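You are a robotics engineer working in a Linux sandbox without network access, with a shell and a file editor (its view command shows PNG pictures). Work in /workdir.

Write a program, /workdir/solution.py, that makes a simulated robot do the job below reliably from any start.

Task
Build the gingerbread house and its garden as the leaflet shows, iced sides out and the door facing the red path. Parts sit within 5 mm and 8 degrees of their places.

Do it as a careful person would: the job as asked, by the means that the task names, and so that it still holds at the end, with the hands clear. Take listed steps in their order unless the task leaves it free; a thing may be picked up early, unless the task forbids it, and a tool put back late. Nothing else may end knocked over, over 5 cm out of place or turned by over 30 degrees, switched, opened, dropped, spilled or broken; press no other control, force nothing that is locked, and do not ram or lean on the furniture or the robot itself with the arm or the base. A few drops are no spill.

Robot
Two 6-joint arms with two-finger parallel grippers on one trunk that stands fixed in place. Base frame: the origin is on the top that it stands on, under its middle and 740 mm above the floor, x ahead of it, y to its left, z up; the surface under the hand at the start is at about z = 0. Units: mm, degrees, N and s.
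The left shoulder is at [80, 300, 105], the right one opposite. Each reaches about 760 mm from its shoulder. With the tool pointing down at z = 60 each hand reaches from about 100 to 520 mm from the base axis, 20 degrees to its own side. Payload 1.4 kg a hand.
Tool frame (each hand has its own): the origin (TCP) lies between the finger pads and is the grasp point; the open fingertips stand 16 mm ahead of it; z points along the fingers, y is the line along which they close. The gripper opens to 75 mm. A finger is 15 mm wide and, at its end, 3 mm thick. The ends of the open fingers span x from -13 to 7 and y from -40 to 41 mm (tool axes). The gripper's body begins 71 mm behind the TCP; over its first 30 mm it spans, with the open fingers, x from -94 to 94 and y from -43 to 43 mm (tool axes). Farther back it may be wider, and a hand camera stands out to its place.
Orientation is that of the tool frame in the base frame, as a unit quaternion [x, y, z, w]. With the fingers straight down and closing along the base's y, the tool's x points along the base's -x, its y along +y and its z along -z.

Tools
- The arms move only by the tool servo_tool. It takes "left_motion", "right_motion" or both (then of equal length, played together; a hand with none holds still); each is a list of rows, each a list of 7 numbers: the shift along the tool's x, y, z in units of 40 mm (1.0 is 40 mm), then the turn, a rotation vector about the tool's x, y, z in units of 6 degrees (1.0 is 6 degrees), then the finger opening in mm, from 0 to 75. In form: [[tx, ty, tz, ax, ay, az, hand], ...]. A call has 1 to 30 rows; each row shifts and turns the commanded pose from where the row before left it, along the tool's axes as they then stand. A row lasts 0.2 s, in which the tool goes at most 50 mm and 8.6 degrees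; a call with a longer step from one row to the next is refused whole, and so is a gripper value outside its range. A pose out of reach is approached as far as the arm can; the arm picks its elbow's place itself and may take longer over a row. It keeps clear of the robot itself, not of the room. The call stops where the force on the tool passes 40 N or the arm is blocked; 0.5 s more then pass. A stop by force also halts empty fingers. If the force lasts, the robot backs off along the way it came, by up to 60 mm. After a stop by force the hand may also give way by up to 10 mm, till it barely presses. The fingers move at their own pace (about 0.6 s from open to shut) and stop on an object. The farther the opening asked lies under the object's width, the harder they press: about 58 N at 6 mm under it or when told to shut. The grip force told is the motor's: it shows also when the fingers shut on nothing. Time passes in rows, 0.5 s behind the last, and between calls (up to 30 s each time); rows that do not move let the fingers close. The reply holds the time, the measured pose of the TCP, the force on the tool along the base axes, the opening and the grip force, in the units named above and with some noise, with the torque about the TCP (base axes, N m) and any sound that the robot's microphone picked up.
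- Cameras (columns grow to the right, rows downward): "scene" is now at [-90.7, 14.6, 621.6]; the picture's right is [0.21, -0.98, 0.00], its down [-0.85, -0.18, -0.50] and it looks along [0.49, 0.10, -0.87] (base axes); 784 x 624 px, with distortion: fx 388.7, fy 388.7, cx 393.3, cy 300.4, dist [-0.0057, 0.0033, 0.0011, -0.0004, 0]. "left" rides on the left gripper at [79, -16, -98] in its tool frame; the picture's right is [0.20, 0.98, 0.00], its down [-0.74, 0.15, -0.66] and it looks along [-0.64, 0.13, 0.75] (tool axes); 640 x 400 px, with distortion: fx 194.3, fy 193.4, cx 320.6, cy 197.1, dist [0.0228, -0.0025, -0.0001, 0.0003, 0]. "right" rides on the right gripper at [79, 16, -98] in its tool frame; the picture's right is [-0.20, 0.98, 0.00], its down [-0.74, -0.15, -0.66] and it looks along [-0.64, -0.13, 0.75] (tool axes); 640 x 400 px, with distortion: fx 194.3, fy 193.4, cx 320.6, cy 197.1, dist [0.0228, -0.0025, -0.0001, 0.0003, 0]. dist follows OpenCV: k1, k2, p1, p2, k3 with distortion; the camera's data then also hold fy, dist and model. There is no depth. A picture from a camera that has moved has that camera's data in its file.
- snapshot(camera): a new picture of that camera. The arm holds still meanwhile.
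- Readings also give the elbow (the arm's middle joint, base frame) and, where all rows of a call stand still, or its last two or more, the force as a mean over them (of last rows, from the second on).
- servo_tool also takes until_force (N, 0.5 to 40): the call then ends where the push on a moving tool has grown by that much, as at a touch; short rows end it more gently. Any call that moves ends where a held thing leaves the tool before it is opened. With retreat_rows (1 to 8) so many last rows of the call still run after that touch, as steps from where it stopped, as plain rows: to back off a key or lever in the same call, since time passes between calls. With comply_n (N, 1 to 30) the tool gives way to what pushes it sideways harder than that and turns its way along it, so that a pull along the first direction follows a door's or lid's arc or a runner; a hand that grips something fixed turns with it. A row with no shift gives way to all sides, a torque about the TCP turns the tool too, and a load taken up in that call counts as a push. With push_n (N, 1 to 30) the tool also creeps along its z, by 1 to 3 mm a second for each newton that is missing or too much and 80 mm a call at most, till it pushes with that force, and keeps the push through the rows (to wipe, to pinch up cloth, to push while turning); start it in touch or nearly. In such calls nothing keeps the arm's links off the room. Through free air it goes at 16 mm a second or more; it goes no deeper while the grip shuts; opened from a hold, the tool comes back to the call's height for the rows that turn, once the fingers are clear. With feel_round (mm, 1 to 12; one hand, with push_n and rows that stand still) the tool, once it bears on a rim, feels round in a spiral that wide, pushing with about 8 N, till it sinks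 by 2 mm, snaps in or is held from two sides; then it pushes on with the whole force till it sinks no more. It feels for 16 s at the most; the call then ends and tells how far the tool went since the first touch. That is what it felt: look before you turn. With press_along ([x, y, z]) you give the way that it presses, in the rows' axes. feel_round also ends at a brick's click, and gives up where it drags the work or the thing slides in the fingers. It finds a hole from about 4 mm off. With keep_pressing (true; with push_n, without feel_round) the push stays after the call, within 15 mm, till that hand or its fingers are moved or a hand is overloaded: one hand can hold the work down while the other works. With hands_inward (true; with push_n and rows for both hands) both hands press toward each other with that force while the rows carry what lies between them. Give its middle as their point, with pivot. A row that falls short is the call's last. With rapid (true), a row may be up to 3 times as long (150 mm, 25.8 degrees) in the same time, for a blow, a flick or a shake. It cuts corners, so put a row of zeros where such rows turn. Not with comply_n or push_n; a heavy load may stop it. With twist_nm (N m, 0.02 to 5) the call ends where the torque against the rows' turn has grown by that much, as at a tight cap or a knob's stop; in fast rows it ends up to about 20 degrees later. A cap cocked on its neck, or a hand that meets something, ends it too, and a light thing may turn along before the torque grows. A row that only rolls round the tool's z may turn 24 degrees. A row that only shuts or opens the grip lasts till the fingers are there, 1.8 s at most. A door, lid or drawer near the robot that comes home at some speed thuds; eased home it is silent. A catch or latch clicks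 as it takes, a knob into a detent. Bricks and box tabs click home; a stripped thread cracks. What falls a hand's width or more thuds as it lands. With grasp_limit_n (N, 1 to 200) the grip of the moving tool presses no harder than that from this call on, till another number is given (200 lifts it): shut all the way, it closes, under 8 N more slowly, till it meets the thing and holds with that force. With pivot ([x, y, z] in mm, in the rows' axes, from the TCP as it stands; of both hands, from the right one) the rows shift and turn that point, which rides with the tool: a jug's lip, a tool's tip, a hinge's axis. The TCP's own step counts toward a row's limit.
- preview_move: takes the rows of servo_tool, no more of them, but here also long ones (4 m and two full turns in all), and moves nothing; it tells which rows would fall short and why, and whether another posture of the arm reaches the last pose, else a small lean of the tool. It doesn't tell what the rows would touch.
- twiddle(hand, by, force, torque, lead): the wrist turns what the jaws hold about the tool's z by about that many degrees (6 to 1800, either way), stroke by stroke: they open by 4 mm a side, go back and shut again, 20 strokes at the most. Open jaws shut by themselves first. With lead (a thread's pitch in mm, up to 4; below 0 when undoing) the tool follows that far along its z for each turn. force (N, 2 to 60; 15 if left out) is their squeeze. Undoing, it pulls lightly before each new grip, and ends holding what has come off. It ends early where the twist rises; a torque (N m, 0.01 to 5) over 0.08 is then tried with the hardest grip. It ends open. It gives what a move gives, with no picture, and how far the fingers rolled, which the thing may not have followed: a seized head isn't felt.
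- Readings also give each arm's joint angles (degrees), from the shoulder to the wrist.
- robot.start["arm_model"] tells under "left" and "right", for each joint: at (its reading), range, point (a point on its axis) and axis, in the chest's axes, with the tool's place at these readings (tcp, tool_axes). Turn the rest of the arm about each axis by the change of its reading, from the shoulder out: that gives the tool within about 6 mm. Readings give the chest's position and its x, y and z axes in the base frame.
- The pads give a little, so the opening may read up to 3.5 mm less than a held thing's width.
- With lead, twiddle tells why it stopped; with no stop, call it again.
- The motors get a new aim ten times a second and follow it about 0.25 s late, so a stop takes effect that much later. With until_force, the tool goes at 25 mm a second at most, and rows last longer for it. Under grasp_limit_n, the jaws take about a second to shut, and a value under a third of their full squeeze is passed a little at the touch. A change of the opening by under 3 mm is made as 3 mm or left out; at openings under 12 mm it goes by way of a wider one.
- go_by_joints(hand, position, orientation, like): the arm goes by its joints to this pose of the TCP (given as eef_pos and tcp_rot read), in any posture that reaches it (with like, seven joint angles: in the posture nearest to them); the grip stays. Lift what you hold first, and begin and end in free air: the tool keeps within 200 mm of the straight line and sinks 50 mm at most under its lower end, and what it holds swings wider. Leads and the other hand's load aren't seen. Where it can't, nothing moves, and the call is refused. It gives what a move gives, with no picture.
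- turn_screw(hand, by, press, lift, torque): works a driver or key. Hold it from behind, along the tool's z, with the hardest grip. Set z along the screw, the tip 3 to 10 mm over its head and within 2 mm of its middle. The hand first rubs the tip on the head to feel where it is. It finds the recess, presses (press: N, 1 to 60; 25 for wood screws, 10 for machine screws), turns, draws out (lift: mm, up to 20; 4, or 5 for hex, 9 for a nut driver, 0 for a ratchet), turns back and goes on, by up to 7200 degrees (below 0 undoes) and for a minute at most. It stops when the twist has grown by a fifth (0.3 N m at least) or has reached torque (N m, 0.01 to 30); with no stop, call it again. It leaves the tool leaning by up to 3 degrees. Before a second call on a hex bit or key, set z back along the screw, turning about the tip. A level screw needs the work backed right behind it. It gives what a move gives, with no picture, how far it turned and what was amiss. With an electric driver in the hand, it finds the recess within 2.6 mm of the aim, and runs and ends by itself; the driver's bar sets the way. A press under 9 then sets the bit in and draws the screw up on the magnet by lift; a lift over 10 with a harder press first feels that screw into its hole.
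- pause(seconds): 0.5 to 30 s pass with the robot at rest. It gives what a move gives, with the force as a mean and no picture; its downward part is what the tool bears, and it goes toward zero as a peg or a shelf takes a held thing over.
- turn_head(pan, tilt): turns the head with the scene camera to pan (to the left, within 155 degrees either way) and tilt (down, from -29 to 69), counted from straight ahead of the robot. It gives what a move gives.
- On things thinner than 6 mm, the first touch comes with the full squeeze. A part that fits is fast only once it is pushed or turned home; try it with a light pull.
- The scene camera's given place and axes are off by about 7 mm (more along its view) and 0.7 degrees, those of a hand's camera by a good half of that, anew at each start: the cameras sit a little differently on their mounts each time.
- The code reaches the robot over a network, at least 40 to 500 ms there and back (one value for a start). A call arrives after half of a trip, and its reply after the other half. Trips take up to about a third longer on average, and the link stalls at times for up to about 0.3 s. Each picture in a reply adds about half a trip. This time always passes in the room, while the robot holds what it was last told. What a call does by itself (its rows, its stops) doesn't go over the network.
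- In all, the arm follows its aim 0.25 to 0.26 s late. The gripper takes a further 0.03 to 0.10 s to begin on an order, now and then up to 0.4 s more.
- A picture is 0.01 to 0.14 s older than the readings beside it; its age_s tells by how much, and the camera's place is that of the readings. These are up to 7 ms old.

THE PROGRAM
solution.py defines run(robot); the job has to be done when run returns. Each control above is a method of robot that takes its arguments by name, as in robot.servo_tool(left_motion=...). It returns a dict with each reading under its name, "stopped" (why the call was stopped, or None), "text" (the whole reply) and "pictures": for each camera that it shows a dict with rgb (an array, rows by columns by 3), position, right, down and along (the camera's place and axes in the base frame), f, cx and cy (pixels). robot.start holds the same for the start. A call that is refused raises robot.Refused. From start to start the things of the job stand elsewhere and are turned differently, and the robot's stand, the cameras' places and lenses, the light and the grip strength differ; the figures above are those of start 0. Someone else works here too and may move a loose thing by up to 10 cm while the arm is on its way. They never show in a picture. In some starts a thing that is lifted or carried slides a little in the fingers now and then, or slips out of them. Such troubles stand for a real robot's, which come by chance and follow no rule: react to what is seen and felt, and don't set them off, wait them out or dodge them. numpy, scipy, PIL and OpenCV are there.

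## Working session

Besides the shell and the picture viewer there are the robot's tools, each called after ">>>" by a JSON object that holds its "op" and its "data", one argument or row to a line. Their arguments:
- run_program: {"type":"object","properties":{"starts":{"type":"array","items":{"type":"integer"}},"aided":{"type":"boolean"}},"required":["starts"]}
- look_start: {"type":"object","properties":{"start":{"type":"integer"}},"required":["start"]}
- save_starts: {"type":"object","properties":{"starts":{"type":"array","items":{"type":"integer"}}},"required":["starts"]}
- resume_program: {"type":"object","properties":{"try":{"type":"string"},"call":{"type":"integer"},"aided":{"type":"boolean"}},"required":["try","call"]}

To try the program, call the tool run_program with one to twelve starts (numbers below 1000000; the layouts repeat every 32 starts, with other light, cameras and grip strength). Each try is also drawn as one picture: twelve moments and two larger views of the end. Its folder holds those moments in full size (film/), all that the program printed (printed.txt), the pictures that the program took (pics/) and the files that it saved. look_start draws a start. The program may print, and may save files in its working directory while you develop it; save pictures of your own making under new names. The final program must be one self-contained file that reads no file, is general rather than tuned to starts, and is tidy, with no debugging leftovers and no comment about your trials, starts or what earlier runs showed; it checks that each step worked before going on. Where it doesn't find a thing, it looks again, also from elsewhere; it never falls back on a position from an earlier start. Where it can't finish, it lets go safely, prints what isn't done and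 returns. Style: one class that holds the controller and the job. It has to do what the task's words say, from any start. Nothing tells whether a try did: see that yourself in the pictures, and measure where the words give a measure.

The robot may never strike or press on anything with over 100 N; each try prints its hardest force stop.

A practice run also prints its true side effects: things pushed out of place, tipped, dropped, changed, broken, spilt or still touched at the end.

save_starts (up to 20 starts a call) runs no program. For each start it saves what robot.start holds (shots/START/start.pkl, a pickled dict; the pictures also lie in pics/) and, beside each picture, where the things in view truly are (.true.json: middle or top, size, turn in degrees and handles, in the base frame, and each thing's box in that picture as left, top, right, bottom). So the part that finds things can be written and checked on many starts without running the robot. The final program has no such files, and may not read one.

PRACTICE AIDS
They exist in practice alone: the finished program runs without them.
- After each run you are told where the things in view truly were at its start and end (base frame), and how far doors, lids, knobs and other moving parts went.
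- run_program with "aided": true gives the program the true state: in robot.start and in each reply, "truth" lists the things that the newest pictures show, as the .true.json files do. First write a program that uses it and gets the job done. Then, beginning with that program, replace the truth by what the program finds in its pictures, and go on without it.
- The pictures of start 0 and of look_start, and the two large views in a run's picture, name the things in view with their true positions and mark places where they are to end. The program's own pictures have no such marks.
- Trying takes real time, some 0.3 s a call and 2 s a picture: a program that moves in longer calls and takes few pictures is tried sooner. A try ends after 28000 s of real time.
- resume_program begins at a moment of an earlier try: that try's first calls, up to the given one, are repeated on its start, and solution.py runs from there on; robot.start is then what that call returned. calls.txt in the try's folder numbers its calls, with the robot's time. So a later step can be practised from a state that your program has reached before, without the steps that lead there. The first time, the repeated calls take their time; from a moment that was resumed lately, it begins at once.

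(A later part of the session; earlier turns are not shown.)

```bash
cd /workdir; cat src/8_plan.py; cat src/7_motion.py
```

```text
    # ------------------------------------------------------------ choosing grasps and stations

    def at_station(self, place, height=0.0):
        """A part's pose at the station, or that far along the way out of it."""
        offset = place.way * height + place.aside * max(0.0, height - place.depth - 2)
        for seat in place.needs if place.anchor is not None and self.is_ready(place) else ():
            moved = apply(seat.part.pose, place.anchor) - apply(seat.pose, place.anchor)
            offset = offset + moved[0] * place.follows / len(place.needs)
        return self.where(place.parent) @ shift(*offset) @ place.pose

    def is_ready(self, place):
        return all(seat.part for seat in place.needs)

    def is_clear(self, part, place):
        """Whether no other spare part is where this one is to stand."""
        others = [(other.shape, self.where(other)) for other in self.spare_parts() if other.found and other is not part]
        return self.clearance(specks(apply(self.at_station(place), part.shape.hull))[None], others, table=False)[0] > 1

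    def departure(self, part):
        """The station that a part is at, as it truly stands or lies there, or is held out by the other hand."""
        if self.is_held(part):
            return station(part, np.eye(4), 1.0)
        origin, world = part.station or station(None, None), self.where(part)
        axes = world[:3, :3].T @ self.where(origin.parent)[:3, :3]
        level = np.degrees(np.arctan2(world[2, 1], world[2, 0])) if len(part.kind.turns) > 2 else 0
        return station(part, spin("z", level), origin.depth, axes @ origin.way, axes @ origin.aside)

    def withdrawn(self, arm, part, place, tools):
        """Where the open hand comes from and goes to, for these tool poses on the part at the station: with the
        fingertips clear of the part, and tilted between its jaws as far as the joints need it."""
        pose = self.at_station(place)
        way = self.where(place.parent)[:3, :3] @ place.way
        rise = (apply(pose, part.shape.hull) @ way).max() - tools[..., :3, 3] @ way + 28
        options = np.array([shift(*np.multiply.outer(way, rise)) @ tools @ spin("y", tilt) for tilt in (0, 12, -12, 25, -25)])
        rooms = np.minimum(self.room(arm, options), 9)
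        return np.take_along_axis(options, rooms.argmax(0)[None, ..., None, None], 0)[0]

    def room(self, arm, tools):
        return joint_room(solve_joints(arm.side, tools) - self.joint_error(arm, JOINT_MIDDLE))

    def grasp_costs(self, arm, part, place, holds):
        """How awkward each grasp (columns) is with the part in each of its turns (rows) at the station."""
        holds_at = part.kind.turns[:, None] @ np.array([grasp.pose for grasp in holds])
        tools = self.at_station(place) @ holds_at
        usable = (tools[..., 2, 2] < -0.3) & (np.abs(tools[..., 2, 1]) < (0.8 if place.depth else 0.42))
        usable[usable] = self.room(arm, tools[usable]) > LEAST_ROOM
        tools, widths = tools[usable], np.broadcast_to([grasp.width for grasp in holds], usable.shape)[usable]
        stages = np.array([tools, self.at_station(place, place.depth + HOVER) @ holds_at[usable],
                           self.withdrawn(arm, part, place, tools)])
        room = self.room(arm, stages).min(0)
        gaps = np.where(room > LEAST_ROOM, 8.0, LEAST_GAP)
        itself = [] if arm.held is part else [(part.shape, self.at_station(place))]
        giving = self.other(arm).held is part and place.parent is part
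        robot = np.vstack([TRUNK_BALLS, self.arm_balls(self.other(arm))]) if giving else TRUNK_BALLS
        checks = list(zip(stages, (itself, [], []), [part.spare] * 3)) + [(tools, [], 0)] * giving
        for width, (stage, also, spare) in itertools.product(np.unique(widths), checks):
            hand = hand_balls(arm.side, min(width + spare, 75))
            hand[:, 3] += 0.03 * length(hand[:, :3] - 16 * UP)
            chosen = (gaps > LEAST_GAP) & (widths == width)
            if chosen.any():
                joints = solve_joints(arm.side, stage[chosen])
                balls = np.concatenate([carried(stage[chosen], hand), link_balls(arm.side, joints)[:, 7:]], 1)
                gaps[chosen] = np.min([gaps[chosen], (self.self_gap(arm, joints, False) + 2 - part.berth) / 3,
                                       self.clearance(balls, self.obstacles(part) + also, robot, most=8.0)], 0)
        reach = length(tools[:, :2, 3] - [60, 300 * arm.side])
        awkward = 10 / np.maximum(gaps, 1) + 12 * np.maximum(1 - gaps, 0) + 14 / np.maximum(room - 1, 0.1)
        awkward += (reach / 520) ** 4 + 2 * (1 + tools[:, 2, 2])
        costs = np.full(usable.shape, np.inf)
        costs[usable] = np.where(gaps > LEAST_GAP, awkward, np.inf)
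        seating = place.depth and place.parent is not part
        return costs + [grasp.cost + (grasp.unfit if seating else 0) for grasp in holds]

    def resting_places(self, part, count, rests):
        """Free places on the table or a tray where the part can be laid down in one of these poses."""
        hull, board = part.shape.hull[::3], self.where(self.board)
        spots = np.c_[self.random.uniform(90, 420, 1500), self.random.uniform(-330, 480, 1500), np.zeros(1500)]
        spots[:, 2] = self.ground(spots)
        rests = np.array(rests)[self.random.integers(len(rests), size=1500)]
        poses = shift(*spots.T) @ spin("z", self.random.uniform(0, 360, 1500)) @ rests
        points = apply(poses, hull)
        wider = points + 10 * unit((points - spots[:, None]) * [1, 1, 0])
        good = (self.ground(wider) == spots[:, 2:]).all(1) & (spots[:, 2] != board[2, 3])
        good &= spots[:, 1] < self.where(self.trays["rack"])[1, 3] + 130
        poses, points = poses[good], points[good]
        gaps = self.clearance(specks(points), self.obstacles(part, *self.tops), table=False)
        chosen = np.flatnonzero(gaps > 14)[:count]
        return [station(None, poses[k], toll=6 + 60 / gaps[k] + 2 * (poses[k, 2, 3] > TRAY_TOP)) for k in chosen]

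    def lodgings(self, part, seat):
        """Other empty seats and slots that the part can stand in for a while."""
        forms = LODGINGS.get(part.name, (part.name,))
        seats = [other for other in self.seats + self.slots if other is not seat and other.form in forms
                 and not other.part and self.is_ready(other)]
        turns = FLIPS if len(part.kind.turns) == 1 else FLIPS[:1]
        return [Record(**{**vars(other), "pose": other.pose @ turn, "toll": 9.0})
                for other in seats if self.is_clear(part, other) for turn in turns]

    def varied(self, part, costs):
        """Costs with more chance in them the more often the part has given trouble."""
        return costs + self.random.exponential(4 * part.setbacks + 1e-6, costs.shape)

    def choose_rim(self, part, tolls):
        """The arm and grasp that lift a fallen plate best, with a toll on each arm."""
        arms, rims, place = list(self.arms.values()), part.kind.rims, self.departure(part)
        for part.spare in (ROOMY, SNUG):
            costs = self.varied(part, np.array([self.grasp_costs(arm, part, place, rims)[0] for arm in arms]))
            if np.isfinite(costs).any():
                arm, grasp = np.unravel_index(np.argmin(costs + tolls[:, None]), costs.shape)
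                return arms[arm], rims[grasp]
        raise Trouble(f"no way to lift the {part.name}")

    def choose_meeting(self, arm, part, tolls):
        """Joint readings at which the other hand can best take the plate from this one, with a toll on each grasp."""
        taker, holds, now, merits = self.other(arm), part.grasps, arm.joints, []
        poses = shift(*self.random.uniform((230, -130, 180), (430, 130, 320), (20000, 3)).T)
        poses[:, :3, :3] = Rotation.from_quat(self.random.normal(size=(len(poses), 4))).as_matrix()
        takes = poses @ shift(0, 0, 50) @ FLIPS[:, None] @ POINT_DOWN
        good = (poses[:, 2, 2] > 0.3) & (self.room(arm, self.tool_for(arm, poses)) > 14) & (self.room(taker, takes).max(0) > 14)
        joints = solve_joints(arm.side, self.tool_for(arm, poses[good])) - self.joint_error(arm, JOINT_MIDDLE)
        joints = joints[self.arm_clearance(arm, joints) > 30][:40] if len(joints) else joints
        for arm.joints in joints:
            merits.append(np.exp(-(self.grasp_costs(taker, part, self.departure(part), holds) + tolls) / 3).sum())
        arm.joints = now
        if not any(merits):
            raise Trouble(f"no way to hand the {part.name} over")
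        return joints[np.argmax(merits)]

    def plan(self, part, seat, direct=True):
        """The best next move for the part, with the jaws opened wide unless there is too little room for that."""
        plans = []
        for part.spare in (ROOMY, SNUG):
            plans.append(self.weigh_moves(part, seat, direct))
            if plans[-1].cost < 24:
                break
        best = min(plans, key=lambda plan: plan.cost + 4 * (plan.spare == SNUG))
        if not np.isfinite(best.cost):
            raise Trouble(f"no way to take the {part.name} to its place")
        part.spare = best.spare
        self.attach(part, part.parent, best.turn)
        return best

    def costs_at(self, part, place):
        """The costs of all grasps of the left arm, and then of the right one."""
        return np.concatenate([self.grasp_costs(arm, part, place, part.grasps) for arm in self.arms.values()], 1)

    def stopovers(self, part, seat, direct, taking=np.inf):
        """The seat and, unless the part is easily taken right there, other stations on its way. With them come what
        each grasp (columns) costs there, and the cost that is still to go from there."""
        places, costs = [seat], [self.costs_at(part, seat).min(0) + (0 if self.is_clear(part, seat) else np.inf)]
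        if not direct or (taking + costs[0]).min() > 17:
            places += self.lodgings(part, seat) if part.kind.rims else self.resting_places(part, 50, part.kind.rests)
            costs += [self.costs_at(part, place).min(0) for place in places[1:]]
        costs, to_go = np.array(costs), np.r_[0, np.full(len(places) - 1, np.inf)]
        for _ in range(3):
            holding = (costs + to_go[:, None]).min(0)
            to_go[1:] = (costs[1:] + holding).min(1) + [place.toll for place in places[1:]]
        return places, costs, to_go if direct else np.r_[np.inf, np.minimum(to_go[1:], 99)]

    def weigh_moves(self, part, seat, direct):
        """The arm, grasp and stations for the next move of the part toward its seat, with as few regrasps as will do."""
        holds, arms, origin = part.grasps, list(self.arms.values()), self.departure(part)
        taking = self.varied(part, self.costs_at(part, origin)) + np.repeat([np.inf if arm.held else 0 for arm in arms], len(holds))
        places, costs, to_go = self.stopovers(part, seat, direct, taking.min(0))
        totals = taking + (costs + to_go[:, None]).min(0)
        turn, choice = np.unravel_index(np.argmin(totals), totals.shape)
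        order = np.argsort(np.minimum(costs[:, choice], 1e3) + to_go)[:8]
        return Record(arm=arms[choice // len(holds)], grasp=holds[choice % len(holds)], cost=totals.min(), spare=part.spare,
                      options=[(places[k], to_go[k]) for k in order], turn=origin.pose @ part.kind.turns[turn])

    # ------------------------------------------------------------ moving

    def read(self, reply):
        for hand, arm in self.arms.items():
            self.track_arm(arm, read_joints(hand, reply))
            arm.width, arm.squeeze = reply[hand + "_gripper_width"], reply[hand + "_grip_force"]

    def has_hold(self, arm):
        return arm.width > 2.5 and arm.squeeze > 3.5

    def rows(self, arm, path):
        poses = tool_pose(arm.side, np.vstack([arm.command, path]))
        steps = [to_twist(step) / ROW_UNITS for step in inverse(poses[:-1]) @ poses[1:]]
        return {arm.name + "_motion": [[*map(float, step), float(arm.opening)] for step in steps]}

    def permitted(self, arm, path):
        """Whether the robot can follow the path without meeting itself."""
        picks = np.linspace(0, len(path) - 1, min(len(path), 30)).round().astype(int)
        return "would meet" not in self.robot.preview_move(**self.rows(arm, path[picks]))["text"]

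    def play(self, arm, path, **options):
        """Commands the joint angles of the path, one row each."""
        for start in range(0, len(path), 30):
            piece = path[start:start + 30]
            reply = self.robot.servo_tool(**self.rows(arm, piece), **options)
            self.read(reply)
            arm.command = piece[-1]
            short = "out of reach" in reply["text"]
            for halted in self.arms.values() if reply["stopped"] else [arm] * short:
                halted.command, halted.trust = halted.joints, 0.0
            for holder in self.arms.values():
                if holder.held and not self.has_hold(holder):
                    self.lose(holder)
            if reply["stopped"]:
                raise Trouble(f"the {arm.name} arm {reply['stopped']}")
            if short:
                raise Hemmed(f"the {arm.name} arm fell short")

    def shaken(self, path, strengths):
        """The path with a dither that frees the joints from their friction."""
        dither = np.outer(strengths * (-1.0) ** np.arange(len(path)), DITHER)
        room = np.maximum(np.minimum(path - JOINT_LOW, JOINT_HIGH - path), 0)
        return path + np.clip(dither, -room, room)

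    def settle(self, arm, path, strengths, free=True):
        """Plays the path, and lets the dither die away at its end so that the arm rests where it is told to be. In
        free air that also shows where the robot takes its command to be, which is otherwise only summed up."""
        rest = np.tile(path[-1], (8, 1))
        self.play(arm, self.shaken(np.vstack([path, rest]), np.r_[np.broadcast_to(strengths, len(path)), np.linspace(1, 0, 8)]))
        if free:
            miss = arm.joints - arm.command
            arm.command, arm.trust = arm.command + (1 - arm.trust * (length(miss * JOINT_REACH) < 5)) * miss, 0.6

    def glide(self, arm, pose, step=7.0, free=True):
        """Takes the tool along a straight line to the pose."""
        start = self.arm_pose(arm, arm.command)
        twist = to_twist(inverse(start) @ pose)
        count = int(max(length(twist[:3]) / step, length(twist[3:]) / (1.8 * DEGREE))) + 1
        path = np.array([self.aim(arm, start @ from_twist(share * twist)) for share in np.arange(1, count + 1) / count])
        if joint_room(path, bend=6).min() < 0:
            raise Trouble(f"the {arm.name} arm cannot reach that far")
        self.settle(arm, path, 0.85, free)

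    def obstacles(self, *ignored):
        things = self.known() + [part for part in self.parts if part.ghost and not part.found]
        things = [thing for thing in things if not any(thing is other for other in ignored)]
        return self.surroundings + [(thing.shape, self.where(thing)) for thing in things]

    def clearance(self, balls, obstacles, robot=TRUNK_BALLS, most=45.0, table=True):
        """The least gap, up to a limit, between each set of balls and the table, the obstacles and the robot."""
        centres, radii = balls[..., :3].reshape(-1, 3), balls[..., 3].ravel()
        gaps = np.minimum(centres[:, 2] - radii, most) if table else np.full(len(radii), most)
        low, high = centres - (radii + most)[:, None], centres + (radii + most)[:, None]
        floor, roof = low.min(0), high.max(0)
        for form, pose in obstacles:
            hull = apply(pose, form.hull)
            if (hull.min(0) < roof).all() and (hull.max(0) > floor).all():
                near = np.flatnonzero(((low < hull.max(0)) & (high > hull.min(0))).all(1))
                gaps[near] = np.minimum(gaps[near], surface_distance(form, apply(inverse(pose), centres[near])) - radii[near])
        for *centre, radius in robot[((robot[:, :3] + robot[:, 3:] > floor) & (robot[:, :3] - robot[:, 3:] < roof)).all(1)]:
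            near = np.flatnonzero((low[:, 2] < centre[2] + radius) & (np.abs(centres[:, 1] - centre[1]) < radius + 2 * most))
            gaps[near] = np.minimum(gaps[near], length(centres[near] - centre) - radius - radii[near])
        return gaps.reshape(balls.shape[:-1]).min(-1)

    def self_gap(self, arm, joints, both=True):
        """The room between the hand's bounds and the robot, with or without its other arm, at each posture."""
        other = self.other(arm)
        robot = [link_balls(other.side, other.joints), carried(tool_pose(other.side, other.joints), HAND_BOUNDS)]
        robot = np.vstack([TRUNK_BALLS, *robot * both])
        balls = np.concatenate([carried(tool_pose(arm.side, joints), HAND_BOUNDS), link_balls(arm.side, joints)[:, 4:]], 1)
        return np.minimum(self.clearance(balls, [], robot, table=False), fold_gap(arm.side, joints, HAND_BOUNDS))

    def arm_clearance(self, arm, joints, berth=0.0):
        """The room around the arm and what it holds at each of these joint readings; the robot itself is given
        a wider berth if asked."""
        own = self.self_gap(arm, joints) + 14 - berth
        joints = joints + self.joint_error(arm, joints.mean(0))
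        balls = hand_balls(arm.side, arm.width if arm.held else max(arm.width, arm.opening))
        if arm.held:
            balls = np.vstack([balls, specks(apply(arm.jaws.pose @ arm.held.pose, arm.held.shape.hull))])
        tools, folded = from_twist(arm.errors[24:]) @ tool_pose(arm.side, joints), fold_gap(arm.side, joints, balls)
        balls = np.concatenate([carried(tools, balls), link_balls(arm.side, joints)[:, 4:]], 1)
        other = self.other(arm)
        robot = [TRUNK_BALLS, link_balls(other.side, other.joints), carried(self.where(other), HAND_BOUNDS)]
        return np.min([self.clearance(balls, self.obstacles(arm.held), np.vstack(robot)), 2 * folded, own], 0)

    def leg(self, arm, start, goal, ends, berth):
        """Closely spaced joint readings from start to goal, the room at each, and a cost that grows with tightness.
        Less room will do near the ends of the whole way, given as (tool position, room there)."""
        distance = length((goal - start) * JOINT_REACH)
        path = np.linspace(start, goal, int(distance / 14) + 2)
        gaps, tips = self.arm_clearance(arm, path, berth), tool_pose(arm.side, path)[:, :3, 3]
        needed = np.min([np.minimum(min(0.6 * gap, gap - 2) + 0.04 * length(tips - tip), 14) for tip, gap in ends], 0)
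        tightness = np.mean((np.maximum(30 - gaps, 0) / 8) ** 2)
        return Record(path=path, gaps=gaps, cost=30 + distance * (1 + tightness) if (gaps > needed).all() else np.inf)

    def raised(self, arm, joints):
        """Postures with the tool higher up."""
        pose = tool_pose(arm.side, joints)
        lifted = solve_joints(arm.side, shift(0, 0, np.array([25, 55, 90, 140])) @ pose)
        backed = solve_joints(arm.side, pose @ shift(0, 0, np.array([-35, -80])))
        leaned = joints + [(0, -s, e, p, 0, 0) for s, e, p in ((5, 1, 0), (10, 4, 2), (17, 7, 0), (28, 14, 0))]
        upright = [(joints[0] + pan, *fold, 0, joints[5]) for pan in (-20, 0, 20) for fold in ((-25, 85, 80), (5, 55, 80))]
        return np.vstack([lifted, backed, leaned, upright])

    def route(self, arm, goal, berth):
        """A clear way through joint space: the cheapest chain of legs over raised and random postures."""
        nodes = np.array([arm.command, goal])
        ends = list(zip(tool_pose(arm.side, nodes)[:, :3, 3], self.arm_clearance(arm, nodes, berth)))
        extra, legs = np.vstack([self.raised(arm, joints) for joints in nodes]), {}
        for _ in range(5):
            extra = extra[joint_room(extra) > 2]
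            if len(extra):
                nodes = np.vstack([nodes, extra[self.arm_clearance(arm, extra, berth) > min(ends[0][1], ends[1][1], 14) - 1]])
            guesses = cdist(nodes * JOINT_REACH, nodes * JOINT_REACH) + 30
            heights = tool_pose(arm.side, nodes)[:, 2, 3]
            doubts = 0.05 + np.exp(-(heights + heights[:, None]) / 160)
            for trial in range(70):
                costs = guesses * (1 + trial * doubts)
                for pair, leg in legs.items():
                    costs[pair] = leg.cost
                before, chain = dijkstra(costs, indices=0, return_predecessors=True)[1], [1]
                while chain[0] > 0:
                    chain.insert(0, before[chain[0]])
                if chain[0] < 0:
                    break
                untried = [pair for pair in zip(chain, chain[1:]) if pair not in legs]
                if not untried:
                    return [legs[pair] for pair in zip(chain, chain[1:])]
                for pair in untried:
                    legs[pair] = self.leg(arm, *nodes[list(pair)], ends, berth)
            extra = nodes[self.random.integers(len(nodes), size=30)]
            extra = extra + self.random.normal((0, -6, 2, 0, 0, 0), 10, (30, 6)) * self.random.uniform(0.2, 1.3, (30, 1))
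        raise Hemmed(f"no clear way for the {arm.name} arm")

    def paced(self, arm, legs):
        """Rows of joint readings and the room there; slow where there is little room, and toward the end."""
        rows = []
        for leg in legs:
            poses = tool_pose(arm.side, leg.path)
            steps = inverse(poses[:-1]) @ poses[1:]
            sweeps = Rotation.from_matrix(steps[:, :3, :3]).magnitude() / DEGREE
            gaps = np.minimum(leg.gaps[1:], leg.gaps[:-1])
            times = np.max([length(steps[:, :3, 3]) / np.clip(gaps, 8, 42), sweeps / np.clip(gaps / 4, 2.5, 7.5),
                            np.abs(np.diff(leg.path[:, :3], axis=0)).max(1) / 5], 0)
            if leg is legs[-1]:
                times *= 1 + 2 * np.exp(-np.cumsum(times[::-1])[::-1] / 0.8)
            clock = np.r_[0, np.cumsum(times + 1e-6)]
            ticks = np.linspace(0, clock[-1], int(clock[-1]) + 2)[1:]
            rows += list(np.transpose([np.interp(ticks, clock, column) for column in np.c_[leg.path, leg.gaps].T]))
        return np.array(rows)

    def back_off(self, arm):
        """Moves the arm a little away from the robot itself, if it is near it."""
        if self.self_gap(arm, arm.command[None])[0] < 18:
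            goals = arm.command + np.clip(self.random.normal(0, 15, (300, 6)) / JOINT_REACH, -6, 6)
            goals = goals[(joint_room(goals) > 1) & (self.arm_clearance(arm, goals) > self.arm_clearance(arm, arm.command[None]))]
            for goal in goals[np.argsort(-self.self_gap(arm, goals))][:8] if len(goals) else ():
                path = np.linspace(arm.command, goal, 4)[1:]
                if self.permitted(arm, path):
                    return self.play(arm, path)

    def travel(self, arm, goal, settle=False, beyond=()):
        """Goes to the joint readings by a clear way, with dither where there is little room. The robot has to
        permit that way, and the postures beyond it."""
        for berth in (0, 15, 30):
            rows = self.paced(arm, self.route(arm, goal, berth))
            if self.permitted(arm, np.vstack([rows[:, :6], *beyond])):
                break
            self.back_off(arm)
        else:
            raise Hemmed(f"the {arm.name} arm would meet the robot")
        strengths = np.r_[0.6 * (rows[:-1, 6] < 13), 0]
        arm.way_back = np.vstack([rows[-2::-1, :6], arm.command])
        if settle:
            self.settle(arm, rows[:, :6], strengths)
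        else:
            self.play(arm, self.shaken(rows[:, :6], strengths))

    def park(self, arm):
        posture = PARK * [arm.side, 1, 1, 1, 1, 1]
        if np.abs(arm.command - posture).max() > 3:
            self.travel(arm, posture)

    def make_room(self, arm):
        if not self.other(arm).held:
            self.park(self.other(arm))
```

```bash
cd /workdir; cat src/1_geometry.py; cat src/4_parts.py
```

```text
"""Builds the gingerbread house and its garden.

Every thing has a shape, and one Kalman filter holds the poses of all things together with the errors of the
arms and cameras. Pictures feed it by fitting the shapes' edges. Units: mm and degrees; twists are in radians.
"""
import contextlib
import functools
import itertools
from types import SimpleNamespace as Record

import cv2
import numpy as np
from scipy.sparse.csgraph import dijkstra
from scipy.spatial.distance import cdist
from scipy.spatial.transform import Rotation

UP = np.array([0.0, 0.0, 1.0])
DEGREE = np.pi / 180


# ---------------------------------------------------------------- poses (4 x 4 matrices, or stacks of them)

def spin(axis, degrees):
    angle = np.radians(np.asarray(degrees, float))
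    i, j = {"x": (1, 2), "y": (2, 0), "z": (0, 1)}[axis]
    pose = np.zeros(angle.shape + (4, 4)) + np.eye(4)
    pose[..., i, i] = pose[..., j, j] = np.cos(angle)
    pose[..., j, i], pose[..., i, j] = np.sin(angle), -np.sin(angle)
    return pose


def shift(x, y, z):
    offset = np.stack(np.broadcast_arrays(x, y, z), -1)
    pose = np.zeros(offset.shape[:-1] + (4, 4)) + np.eye(4)
    pose[..., :3, 3] = offset
    return pose


def inverse(pose):
    return np.linalg.inv(pose)


def apply(pose, points):
    return points @ np.swapaxes(pose[..., :3, :3], -1, -2) + pose[..., None, :3, 3]


def from_twist(twist):
    pose = shift(*twist[..., :3].T)
    pose[..., :3, :3] = Rotation.from_rotvec(twist[..., 3:]).as_matrix()
    return pose


def to_twist(pose):
    return np.r_[pose[:3, 3], Rotation.from_matrix(pose[:3, :3]).as_rotvec()]


def adjoint(pose):
    matrix = np.kron(np.eye(2), pose[:3, :3])
    matrix[:3, 3:] = np.cross(pose[:3, 3], pose[:3, :3].T).T
    return matrix


def length(vectors):
    return np.linalg.norm(vectors, axis=-1)


def unit(vectors):
    return vectors / (length(vectors)[..., None] + 1e-12)


def dot(a, b):
    return (a * b).sum(-1)


def spread(mm, degrees):
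    """The covariance of a twist with these standard deviations."""
    return np.diag(np.r_[np.broadcast_to(mm, 3), np.broadcast_to(degrees, 3) * DEGREE] ** 2)


def turned(covariance, pose):
    """A twist's covariance in the axes of a frame that has this pose."""
    mapping = adjoint(inverse(pose))
    return mapping @ covariance @ mapping.T


def mismatch(a, b):
    """Distance and angle between two poses."""
    twist = to_twist(inverse(a) @ b)
    return length(twist[:3]), length(twist[3:]) / DEGREE


def aligned(vector):
    """The least rotation that takes z to the vector."""
    axis = np.cross(UP, vector)
    angle = np.arctan2(length(axis), vector[2])
    return from_twist(np.r_[0, 0, 0, unit(axis + [1e-9, 0, 0]) * angle])


# ---------------------------------------------------------------- the arms

SIDES = {"left": 1, "right": -1}
UPPER_ARM, FOREARM, ELBOW_BEND, WRIST, TOOL_OFFSET, TOOL_LENGTH = 264.0, 252.3, 13.77, 74.0, 44.06, 166.3
JOINT_LOW = np.array([-148.0, -88, 2, -88, -88, -118])
JOINT_HIGH = np.array([148.0, 118, 155, 88, 88, 118])
JOINT_REACH = np.array([7.5, 8, 6.5, 4.5, 3.5, 2.2])  # about how far a degree moves the hand
JOINT_AXES = (2, 1, 1, 1, 0, 2)
CAMERA_MOUNTS = {"left": from_twist(np.r_[78.0, -16.7, -98.1, np.radians([-34.35, -27.97, 74.73])]),
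                 "right": from_twist(np.r_[78.0, 16.7, -98.1, np.radians([-29.47, -36.26, 96.87])])}
POINT_DOWN = spin("y", 180)


def link_frames(side, joints):
    """The frames of the six links and of the tool."""
    pan, shoulder, elbow, pitch, yaw, roll = np.moveaxis(joints, -1, 0)
    steps = (shift(60, 300 * side, 105) @ spin("z", pan), shift(20, 0, 0) @ spin("y", shoulder),
             shift(0, 0, UPPER_ARM) @ spin("y", elbow - ELBOW_BEND),
             shift(0, 0, FOREARM) @ spin("y", pitch + ELBOW_BEND),
             shift(0, 0, WRIST) @ spin("x", yaw), spin("z", roll), shift(TOOL_OFFSET, 0, TOOL_LENGTH))
    return list(itertools.accumulate(steps, np.matmul))


def tool_pose(side, joints):
    return link_frames(side, joints)[-1]


def solve_joints(side, pose):
    """Joint angles for tool poses; out of reach the elbow comes out straighter than it can be."""
    wrist = pose[..., :3, :] @ [-TOOL_OFFSET, 0, -TOOL_LENGTH, 1] - [60, 300 * side, 105]
    pan = np.degrees(np.arctan2(wrist[..., 1], wrist[..., 0]))
    hand = spin("z", -pan) @ pose
    lean = np.degrees(np.arctan2(hand[..., 0, 2], hand[..., 2, 2])) % 360
    yaw = -np.degrees(np.arcsin(np.clip(hand[..., 1, 2], -1, 1)))
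    roll = np.degrees(np.arctan2(hand[..., 1, 0], hand[..., 1, 1]))
    out = length(wrist[..., :2]) - 20 - WRIST * np.sin(lean * DEGREE)
    up = wrist[..., 2] - WRIST * np.cos(lean * DEGREE)
    cosine = (out ** 2 + up ** 2 - UPPER_ARM ** 2 - FOREARM ** 2) / (2 * UPPER_ARM * FOREARM)
    bend = np.arccos(np.clip(cosine, -1, 1))
    shoulder = np.degrees(np.arctan2(out, up) - np.arctan2(FOREARM * np.sin(bend), UPPER_ARM + FOREARM * np.cos(bend)))
    elbow = np.degrees(bend) + ELBOW_BEND
    return np.stack([pan, shoulder, elbow, lean - shoulder - elbow, yaw, roll], -1)


def joint_room(joints, bend=12):
    """Degrees to the nearest joint limit, counting an elbow with no more than that bend as one."""
    room = np.minimum(joints - JOINT_LOW, JOINT_HIGH - joints).min(-1)
    return np.minimum(room, joints[..., 2] - ELBOW_BEND - bend)


def within_reach(points):
    return (points[..., 0] > -30) & (points[..., 0] < 740) & (np.abs(points[..., 1]) < 900)


def joint_twists(side, joints):
    """The twist of the tool in the base frame for one degree of each joint (6 x 6)."""
    frames = link_frames(side, joints)
    axes = np.array([frame[:3, k] for frame, k in zip(frames, JOINT_AXES)]) * DEGREE
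    return np.c_[np.cross([frame[:3, 3] for frame in frames[:6]], axes), axes].T


def gravity_torques(side, joints):
    frames = link_frames(side, joints)
    masses = ((1, 1.5, (0, 0, 132)), (2, 1.0, (0, 0, 126)), (3, 0.45, (0, 0, 37)), (4, 0.4, (0, 0, 0)),
              (5, 0.7, (9, 0, 71)))
    torques = np.zeros(6)
    for link, mass, centre in masses:
        for j in range(link + 1):
            lever = (frames[link] @ np.r_[centre, 1])[:3] - frames[j][:3, 3]
            torques[j] -= 0.00981 * mass * np.cross(lever, UP) @ frames[j][:3, JOINT_AXES[j]]
    return torques


def read_joints(hand, reply):
    """Joint angles from a reply, refined by the more finely given tool position."""
    side, given = SIDES[hand], reply[hand + "_joint angles"]
    joints = np.array([-side * given[0], given[1], given[3], given[4], -side * (given[5] - 90), -side * given[6]])
    position = tool_pose(side, joints)[:3, 3]
    slope = (adjoint(shift(*-position)) @ joint_twists(side, joints))[:3]
    return joints + slope.T @ np.linalg.solve(slope @ slope.T + 4 * np.eye(3), reply[hand + "_eef_pos"] - position)


# Cross-sections of a finger: z, rear x, inner and outer distance from the pad's plane. Its front lies at x = 6.8.
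FINGER = np.array([[16, -4.6, 0, 2.5], [4, -15.9, 0, 4.85], [-10.5, -29.9, 1, 7.4], [-30, -47.3, 2.3, 15.4],
                   [-48, -81, 5.6, 23.3], [-66, -94, 5.6, 24.8]])
FINGER_FRONT = 6.8


def finger_balls():
    """Balls (x, y from the pad's plane, z, radius) that fill one finger."""
    balls = []
    for z in (14.7, 11, 6.5, 1, -5.5, -13, -22, -33, -46, -58):
        rear, outer = (np.interp(-z, -FINGER[:, 0], FINGER[:, k]) for k in (1, 3))
        radius = outer / 2
        count = int((FINGER_FRONT - rear - 2 * radius) / max(1.2 * radius, 4.5)) + 2
        balls += [(x, radius, z, radius) for x in np.linspace(rear + radius, FINGER_FRONT - radius, count)]
    return np.array(balls)


def body_balls(side):
    """Balls (x, y, z, radius) that fill the gripper's housing, its motor and its camera."""
    balls = [(x, y, -78, 7) for x in np.linspace(-87, 4, 9) for y in np.linspace(-36, 36, 7)]
    balls += [(x, y, -65, 7) for x in np.linspace(-87, 4, 9) for y in (-29, 29)]
    balls += [(3, y, -65, 7) for y in np.linspace(-20, 20, 5)]
    balls += [(x, y, -94, 12) for x in (-80, -4) for y in (-24, -8, 8, 24)]
    balls += [(-TOOL_OFFSET, 0, z, 34) for z in (-105, -125, -145, -166)]
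    balls += [(x, -16 * side, -114, 14) for x in (5, 25, 45, 65)]
    balls += [(86, -16 * side + y, -107, 19) for y in (-6, 6)]
    return np.array(balls, float)


FINGER_BALLS = finger_balls()
BODY_BALLS = {side: body_balls(side) for side in (1, -1)}
LINK_BALLS = ((1, np.array([[0.0, 0, z, 42] for z in np.linspace(40, 230, 6)] + [[0, 0, UPPER_ARM, 55]])),
              (2, np.array([[x, 0.0, z, 42] for x, z in zip(np.linspace(-45, -5, 6), np.linspace(40, 215, 6))])),
              (3, np.array([[0.0, 0, z, 44] for z in (0, 37, 74)])))
# The room that the robot keeps for a hand when it guards against meeting itself.
HAND_BOUNDS = np.array([[x, s * y, z, radius] for s in (1, -1) for x, y, z, radius in
                        ((-5, 28, 5, 26), (0, 42, -50, 30), (-72, 40, -64, 36), (-44, 0, -125, 42), (82, 10, -112, 26))], float)
POLE_BALLS = np.array([[-0.25 * z, 0, z, 34] for z in range(0, 330, 40)] + [[0, 0, z, 52] for z in (-8, 140, 180)])
BASE_BALLS = np.array([[x, 300 * side + y, -6.0, 12] for side in (1, -1) for x in (35, 55, 75, 88)
                       for y in range(-90, 91, 15)] + [[60, 300 * side, z, 54] for side in (1, -1) for z in (35, 90)])
TRUNK_BALLS = np.vstack([POLE_BALLS, BASE_BALLS])


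def hand_balls(side, opening):
    finger = FINGER_BALLS + [0, opening / 2, 0, 0]
    return np.vstack([finger, finger * [1, -1, 1, 1], BODY_BALLS[side]])


def specks(points):
    """The points as balls of no size."""
    return np.concatenate([points, np.zeros(points.shape[:-1] + (1,))], -1)


def carried(pose, balls):
    centres = apply(pose, balls[:, :3])
    return np.concatenate([centres, np.broadcast_to(balls[:, 3:], centres.shape[:-1] + (1,))], -1)


def link_balls(side, joints):
    frames = link_frames(side, joints)
    return np.concatenate([carried(frames[link], balls) for link, balls in LINK_BALLS], -2)


def fold_gap(side, joints, balls):
    """The least gap between the arm's two long links and these balls, which ride on the tool."""
    frames, gaps = link_frames(side, joints), []
    for link, reach, radius, near in ((1, UPPER_ARM, 40, balls), (2, FOREARM, 56, balls[balls[:, 2] > -120])):
        centres = apply(inverse(frames[link]) @ frames[-1], near[:, :3])
        gaps.append((length(centres - np.clip(centres, 0, reach) * UP) - radius - near[:, 3]).min(-1))
    return np.minimum(*gaps)


# ---------------------------------------------------------------- the parts: how they are held, lie and fit

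FLIPS = spin("z", [0, 180])
SPINS = spin("z", np.arange(0, 360, 15))
END_OVER_END = spin("x", 180)
GRIP_FORCE = 15.0
HOLE_DEPTH = 11.0
CAMERA_SIGHT = np.array([-0.6, 0, 0.8])  # from a hand's camera to its fingertips
# Offsets in a part's x and y that are tried in turn till it goes in.
NUDGES = [(0, 0), (0, 0), (0, 0), (2, 0), (-2, 0), (0, 1.6), (0, -1.6), (4, 0), (-4, 0)]
SPIRAL = arc(0, 0, 1, 0, 1050, 36) * np.r_[np.linspace(0.8, 4, 32), 3, 2, 1, 0][:, None]
NUDGES_ACROSS = [(0, y) for y in (0, 0, -1.2, 1.2, 0, -0.6, 0.6, -2.4, 2.4, -1.8, 1.8)]


def grasps(spot, turns, depth, width, pinch, cost=0.0, unfit=0.0):
    """Tool poses in the part's frame. The pads meet the part at the spot, that far along the tool's z, and bring
    the pinch points (given from the spot) into the middle between them. A grasp costs more for seating the part if
    it is unfit for that."""
    return [Record(pose=shift(*spot) @ turn @ flip @ POINT_DOWN @ shift(1, 0, -depth), width=width, cost=cost, unfit=unfit,
                   pinch=np.add(spot, pinch)) for turn in turns for flip in FLIPS]


def rim_grasps(x, z, width, angle=0):
    """Grasps on two edges of a plate that lies flat, with the fingertips just clear of the ground. The jaws close at
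    that angle to its x axis."""
    turns = spin("y", angle) @ spin("x", [90, -90]) @ spin("z", 90)
    return [grasp for tilt, depth in ((0, 13.8), (14, 15.4), (-14, 15.4), (26, 17.2), (-26, 17.2))
            for grasp in grasps((x, 0, z), turns @ spin("y", tilt), depth, width, [(0, 0, 0)], abs(tilt) / 4)]


def tilts(low, high, step=10):
    return spin("y", np.arange(low, high + 1, step))


def fitting(form, holds):
    """Those of the grasps in which the hand touches the part with its pads alone."""
    hands = (carried(grasp.pose, hand_balls(1, grasp.width + 3)) for grasp in holds)
    return [grasp for grasp, balls in zip(holds, hands) if (surface_distance(SHAPES[form], balls[:, :3]) > balls[:, 3]).all()]


def kind(form, holds, turns, rests, tint, patch, mark=(0, 0, 0), feet=((0, 0, 0),), rims=(), **more):
    """Turns leave the part looking the same. Rests are its poses on a flat top, below the mark, which is the middle
    of a patch (mm2) of that tint. Its seat bears it at the feet, and may be a tight fit, with more leeway along some
    of the part's axes. The wobble is by how many degrees the part may turn any way in the jaws."""
    fields = dict(grasps=fitting(form, holds), rims=fitting(form, rims), turns=turns, rests=rests, tint=tint,
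                  patch=patch, mark=np.array(mark, float), feet=np.array(feet, float), wobble=0.0, tight=False, leeway=1.0,
                  nudges=NUDGES)
    return Record(**{**fields, **more})


def plate_kind(form, heights, tint, patch, rims, edgewise=()):
    """Is taken by its faces at these heights, or by its edges at some (height, width). When it has fallen, it is
    taken by the rims, or by its faces anywhere along its outline."""
    faces, edges = [(10, 0, 0), (-10, 0, 0), (0, 0, 10)], [(0, 0, -6), (0, 0, 6)]
    holds = [grasp for rank, z in enumerate(heights) for grasp in
             grasps((0, 0, z), tilts(-60, 60, 5), 10.5 if form == "upper tree" else 8, 6, faces, rank / 2)]
    holds += [grasp for z, width in edgewise
              for grasp in grasps((0, 0, z), spin("z", 90) @ tilts(-60, 60, 5), 9, width, edges, 3)]
    middle = 0.55 * SHAPES[form].low[2] + 0.45 * SHAPES[form].high[2]
    rests = shift(0, 0, 3) @ spin("x", [90, -90]) @ shift(0, 0, -middle)
    rims = [grasp for rim in rims for grasp in rim_grasps(*rim)]
    for turn in tilts(60, 300, 30):
        ray = middle * UP + np.outer(np.arange(90), turn[:3, 2])
        for spot in ray[surface_distance(SHAPES[form], ray + 7 * turn[:3, 2]) < 0][-1:]:
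            rims += grasps(spot, turn @ tilts(-20, 20, 20), 11, 6, faces, 3)
    turns = FLIPS[:1] if "wall" in form or "gable" in form else FLIPS
    return kind(form, holds, turns, rests, tint, patch, (0, 0, middle), rims=rims)


def lollipop_kind(colour):
    """The stick would break in the jaws, so it is held by the ball. That should not hide the stick, and the hand
    needs room over the board to make up for a wobble."""
    holds = [grasp for slant in (0, 20, -20, 40, -40, 55, -55) for depth, cost in ((7.5, 0), (11, 2.5)) for grasp in
             grasps((0, 0, 0), spin("x", slant) @ tilts(0, 130), depth, 2 * BALL, [(0, 0, 0)], cost + abs(slant) / 20)]
    for grasp in holds:
        up = grasp.pose[2, :3]
        grasp.unfit = 25 * (-up @ CAMERA_SIGHT > 0.87) + 5 * (up[2] > -0.55) + 8 * abs(up[1])
    return kind(colour + " lollipop", holds, SPINS, [shift(0, 0, BALL) @ spin("y", 80.2)], colour, 480,
                feet=[(0, 0, HOLE_DEPTH - LOLLIPOP_TIP)], wobble=4.0, tight=True, nudges=[(0, 0)] * 5)


def gumdrop_kind(colour):
    axis = [(0, 0, -5), (0, 0, 5)]
    holds = [grasp for z, depth, cost in ((3, 9, 0), (3, 11, 0.3), (5, 11.5, 0.8), (5, 13, 2))
             for grasp in grasps((0, 0, z), tilts(0, 130), depth, 18, axis, cost)]
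    holds += [grasp for z in (-3, -9) for grasp in grasps((0, 0, z), tilts(70, 130, 20), 11, 18, axis, 5)]
    holds += grasps((0, 0, 0), [UPRIGHT], 11, 2 * GUMDROP_HALF, [(0, 0, 0)], 3)
    rests = [shift(0, 0, GUMDROP_HALF), shift(0, 0, 9) @ spin("y", 90)]
    return kind(colour + " gumdrop", holds, SPINS, rests, colour, 380, wobble=1.0)


def roof_kind():
    """The grip narrows the whole panel, so its slots meet the pegs only if the jaws close across it."""
    holds = [grasp for tilt, depth in ((0, 9), (15, 10), (-15, 10), (30, 11), (-30, 11)) for turn in range(-90, 90, 15)
             for grasp in grasps((0, 0, 11), [spin("z", 90 + turn) @ spin("y", tilt)], depth, 22, [(0, 0, -6), (0, 0, 6)],
                                 abs(tilt) / 30, {0: 0, 15: 2, 30: 25}.get(abs(turn), np.inf))]
    return kind("roof", holds, FLIPS, [shift(0, 0, 6)], "pink", 560, (0, 0, 10), [(0, 59.5, 0), (0, -59.5, 0)],
                wobble=1.5, tight=True, leeway=np.array([3.0, 1, 1]), nudges=NUDGES_ACROSS)


def stick_kind():
    holds = grasps((0, 0, 0), tilts(45, 135, 5), 12.5, 12, [(0, 0, -8), (0, 0, 8)])
    turns = np.concatenate([SPINS, END_OVER_END @ SPINS])
    return kind("candy stick", holds, turns, [shift(0, 0, 6) @ spin("y", 90)], "red or pink", 100, feet=[(0, 0, 50), (0, 0, -50)])


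GABLE_RIMS = [(0, -10, 70), (40, 88.5, 16.6, 45), (-40, 88.5, 16.6, -45)]
KINDS = {
    "wall": plate_kind("wall", (44,), "ginger", 6000, [(44, 29.5, 59, 90), (-44, 29.5, 59, 90), (0, -10, 60)]),
    "back gable": plate_kind("back gable", (90, 76, 62), "ginger", 9000, GABLE_RIMS),
    "front gable": plate_kind("front gable", (90, 76, 62), "ginger", 8000, GABLE_RIMS),
    "lower tree": plate_kind("lower tree", (32, 44), "green", 2000, [(0, 2.5, 56), (0, -10, 24)]),
    "upper tree": plate_kind("upper tree", (69,), "green", 2000, [(0, 3, 56), (0, 43.5, 33)]),
    "fence": plate_kind("fence", (19,), "ginger", 1400, [(0, 6, 48), (0, -10, 34)], [(17, 48)]),
    "man": plate_kind("man", (30, 42), "ginger", 1400, [(0, 2.5, 32), (0, -10, 20), (0, 28, 40)], [(44.5, 18.4), (28, 40)]),
    "roof": roof_kind(),
    "candy stick": stick_kind(),
    **{colour + " lollipop": lollipop_kind(colour) for colour in LOLLIPOP_HOLES},
    **{colour + " gumdrop": gumdrop_kind(colour) for colour in GUMDROP_HOLES},
}
LOOSE = ["roof", "roof", "red lollipop", "orange lollipop", "yellow gumdrop"]


def station(parent, pose, depth=0.0, way=UP, aside=(0, 0, 0), **more):
    """A place for a part. It comes out along the way, is free after that depth, and then also moves aside. The place
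    needs other seats to be filled; with an anchor, it follows that point of their parts along some axes."""
    fields = dict(parent=parent, pose=pose, depth=depth, way=np.asarray(way, float), aside=np.asarray(aside, float),
                  needs=[], anchor=None, follows=(1, 1, 0), toll=0.0, part=None)
    return Record(**{**fields, **more})


def leaflet_seats(board):
    """The parts' places on the board, in the leaflet's order."""
    seats = {}

    def add(name, form, pose, depth=TAB, **more):
        seats[name] = station(board, pose, depth, name=name, form=form, tries=0, retouches=4, **more)

    for hand, side in SIDES.items():
        add(hand + " wall", "wall", shift(WALL_X, side * WALL_Y, 0) @ spin("z", 90 + 90 * side))
    for name, x, side in zip(("back gable", "front gable"), GABLE_X, (1, -1)):
        add(name, name, shift(x, 0, 0) @ spin("z", 90 * side), aside=(0.6 * side, 0, 0))
    for colour, (x, y) in LOLLIPOP_HOLES.items():
        add(colour + " lollipop", colour + " lollipop", shift(x, y, LOLLIPOP_TIP - HOLE_DEPTH), HOLE_DEPTH)
    for colour, (x, y) in GUMDROP_HOLES.items():
        add(colour + " gumdrop", colour + " gumdrop", shift(x, y, GUMDROP_HALF - HOLE_DEPTH), HOLE_DEPTH)
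    house = [seats[name] for name in ("left wall", "right wall", "back gable", "front gable")]
    for hand, side in SIDES.items():
        slope = shift(WALL_X, 0, RIDGE) @ spin("x", -45 * side)
        add(hand + " roof panel", "roof", slope @ shift(0, side * PEG_FROM_RIDGE, 6) @ spin("z", 90), PEG,
            way=slope[:3, 2], needs=house)
    add("candy stick", "candy stick", shift(WALL_X, 0, RIDGE + 8.5) @ spin("y", 90), 0,
        needs=[seats[hand + " roof panel"] for hand in SIDES], anchor=0 * UP, follows=(0, 1, 0))
    for hand, side in SIDES.items():
        add(hand + " lower tree half", "lower tree", shift(TREE_X, side * TREE_Y, 0) @ spin("z", 90))
    for hand, side in SIDES.items():
        add(hand + " upper tree half", "upper tree", shift(TREE_X, side * TREE_Y, 0), 58,
            needs=[seats[hand + " lower tree half"]], anchor=45 * UP)
    for hand, side in SIDES.items():  # The fences go in leaning a little, so that the hand clears the roof.
        add(hand + " fence", "fence", shift(FRONT_X - 0.4, side * FENCE_Y, 0) @ spin("y", -3.5) @ spin("z", 90))
    add("gingerbread man", "man", shift(FRONT_X, 0, 0) @ spin("z", 90))
    return list(seats.values())


# Whose empty seats a part may stand in while it is taken anew; by default those of its own form.
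LODGINGS = {"wall": ("wall", "back gable", "front gable"), "back gable": ("front gable",)}
```

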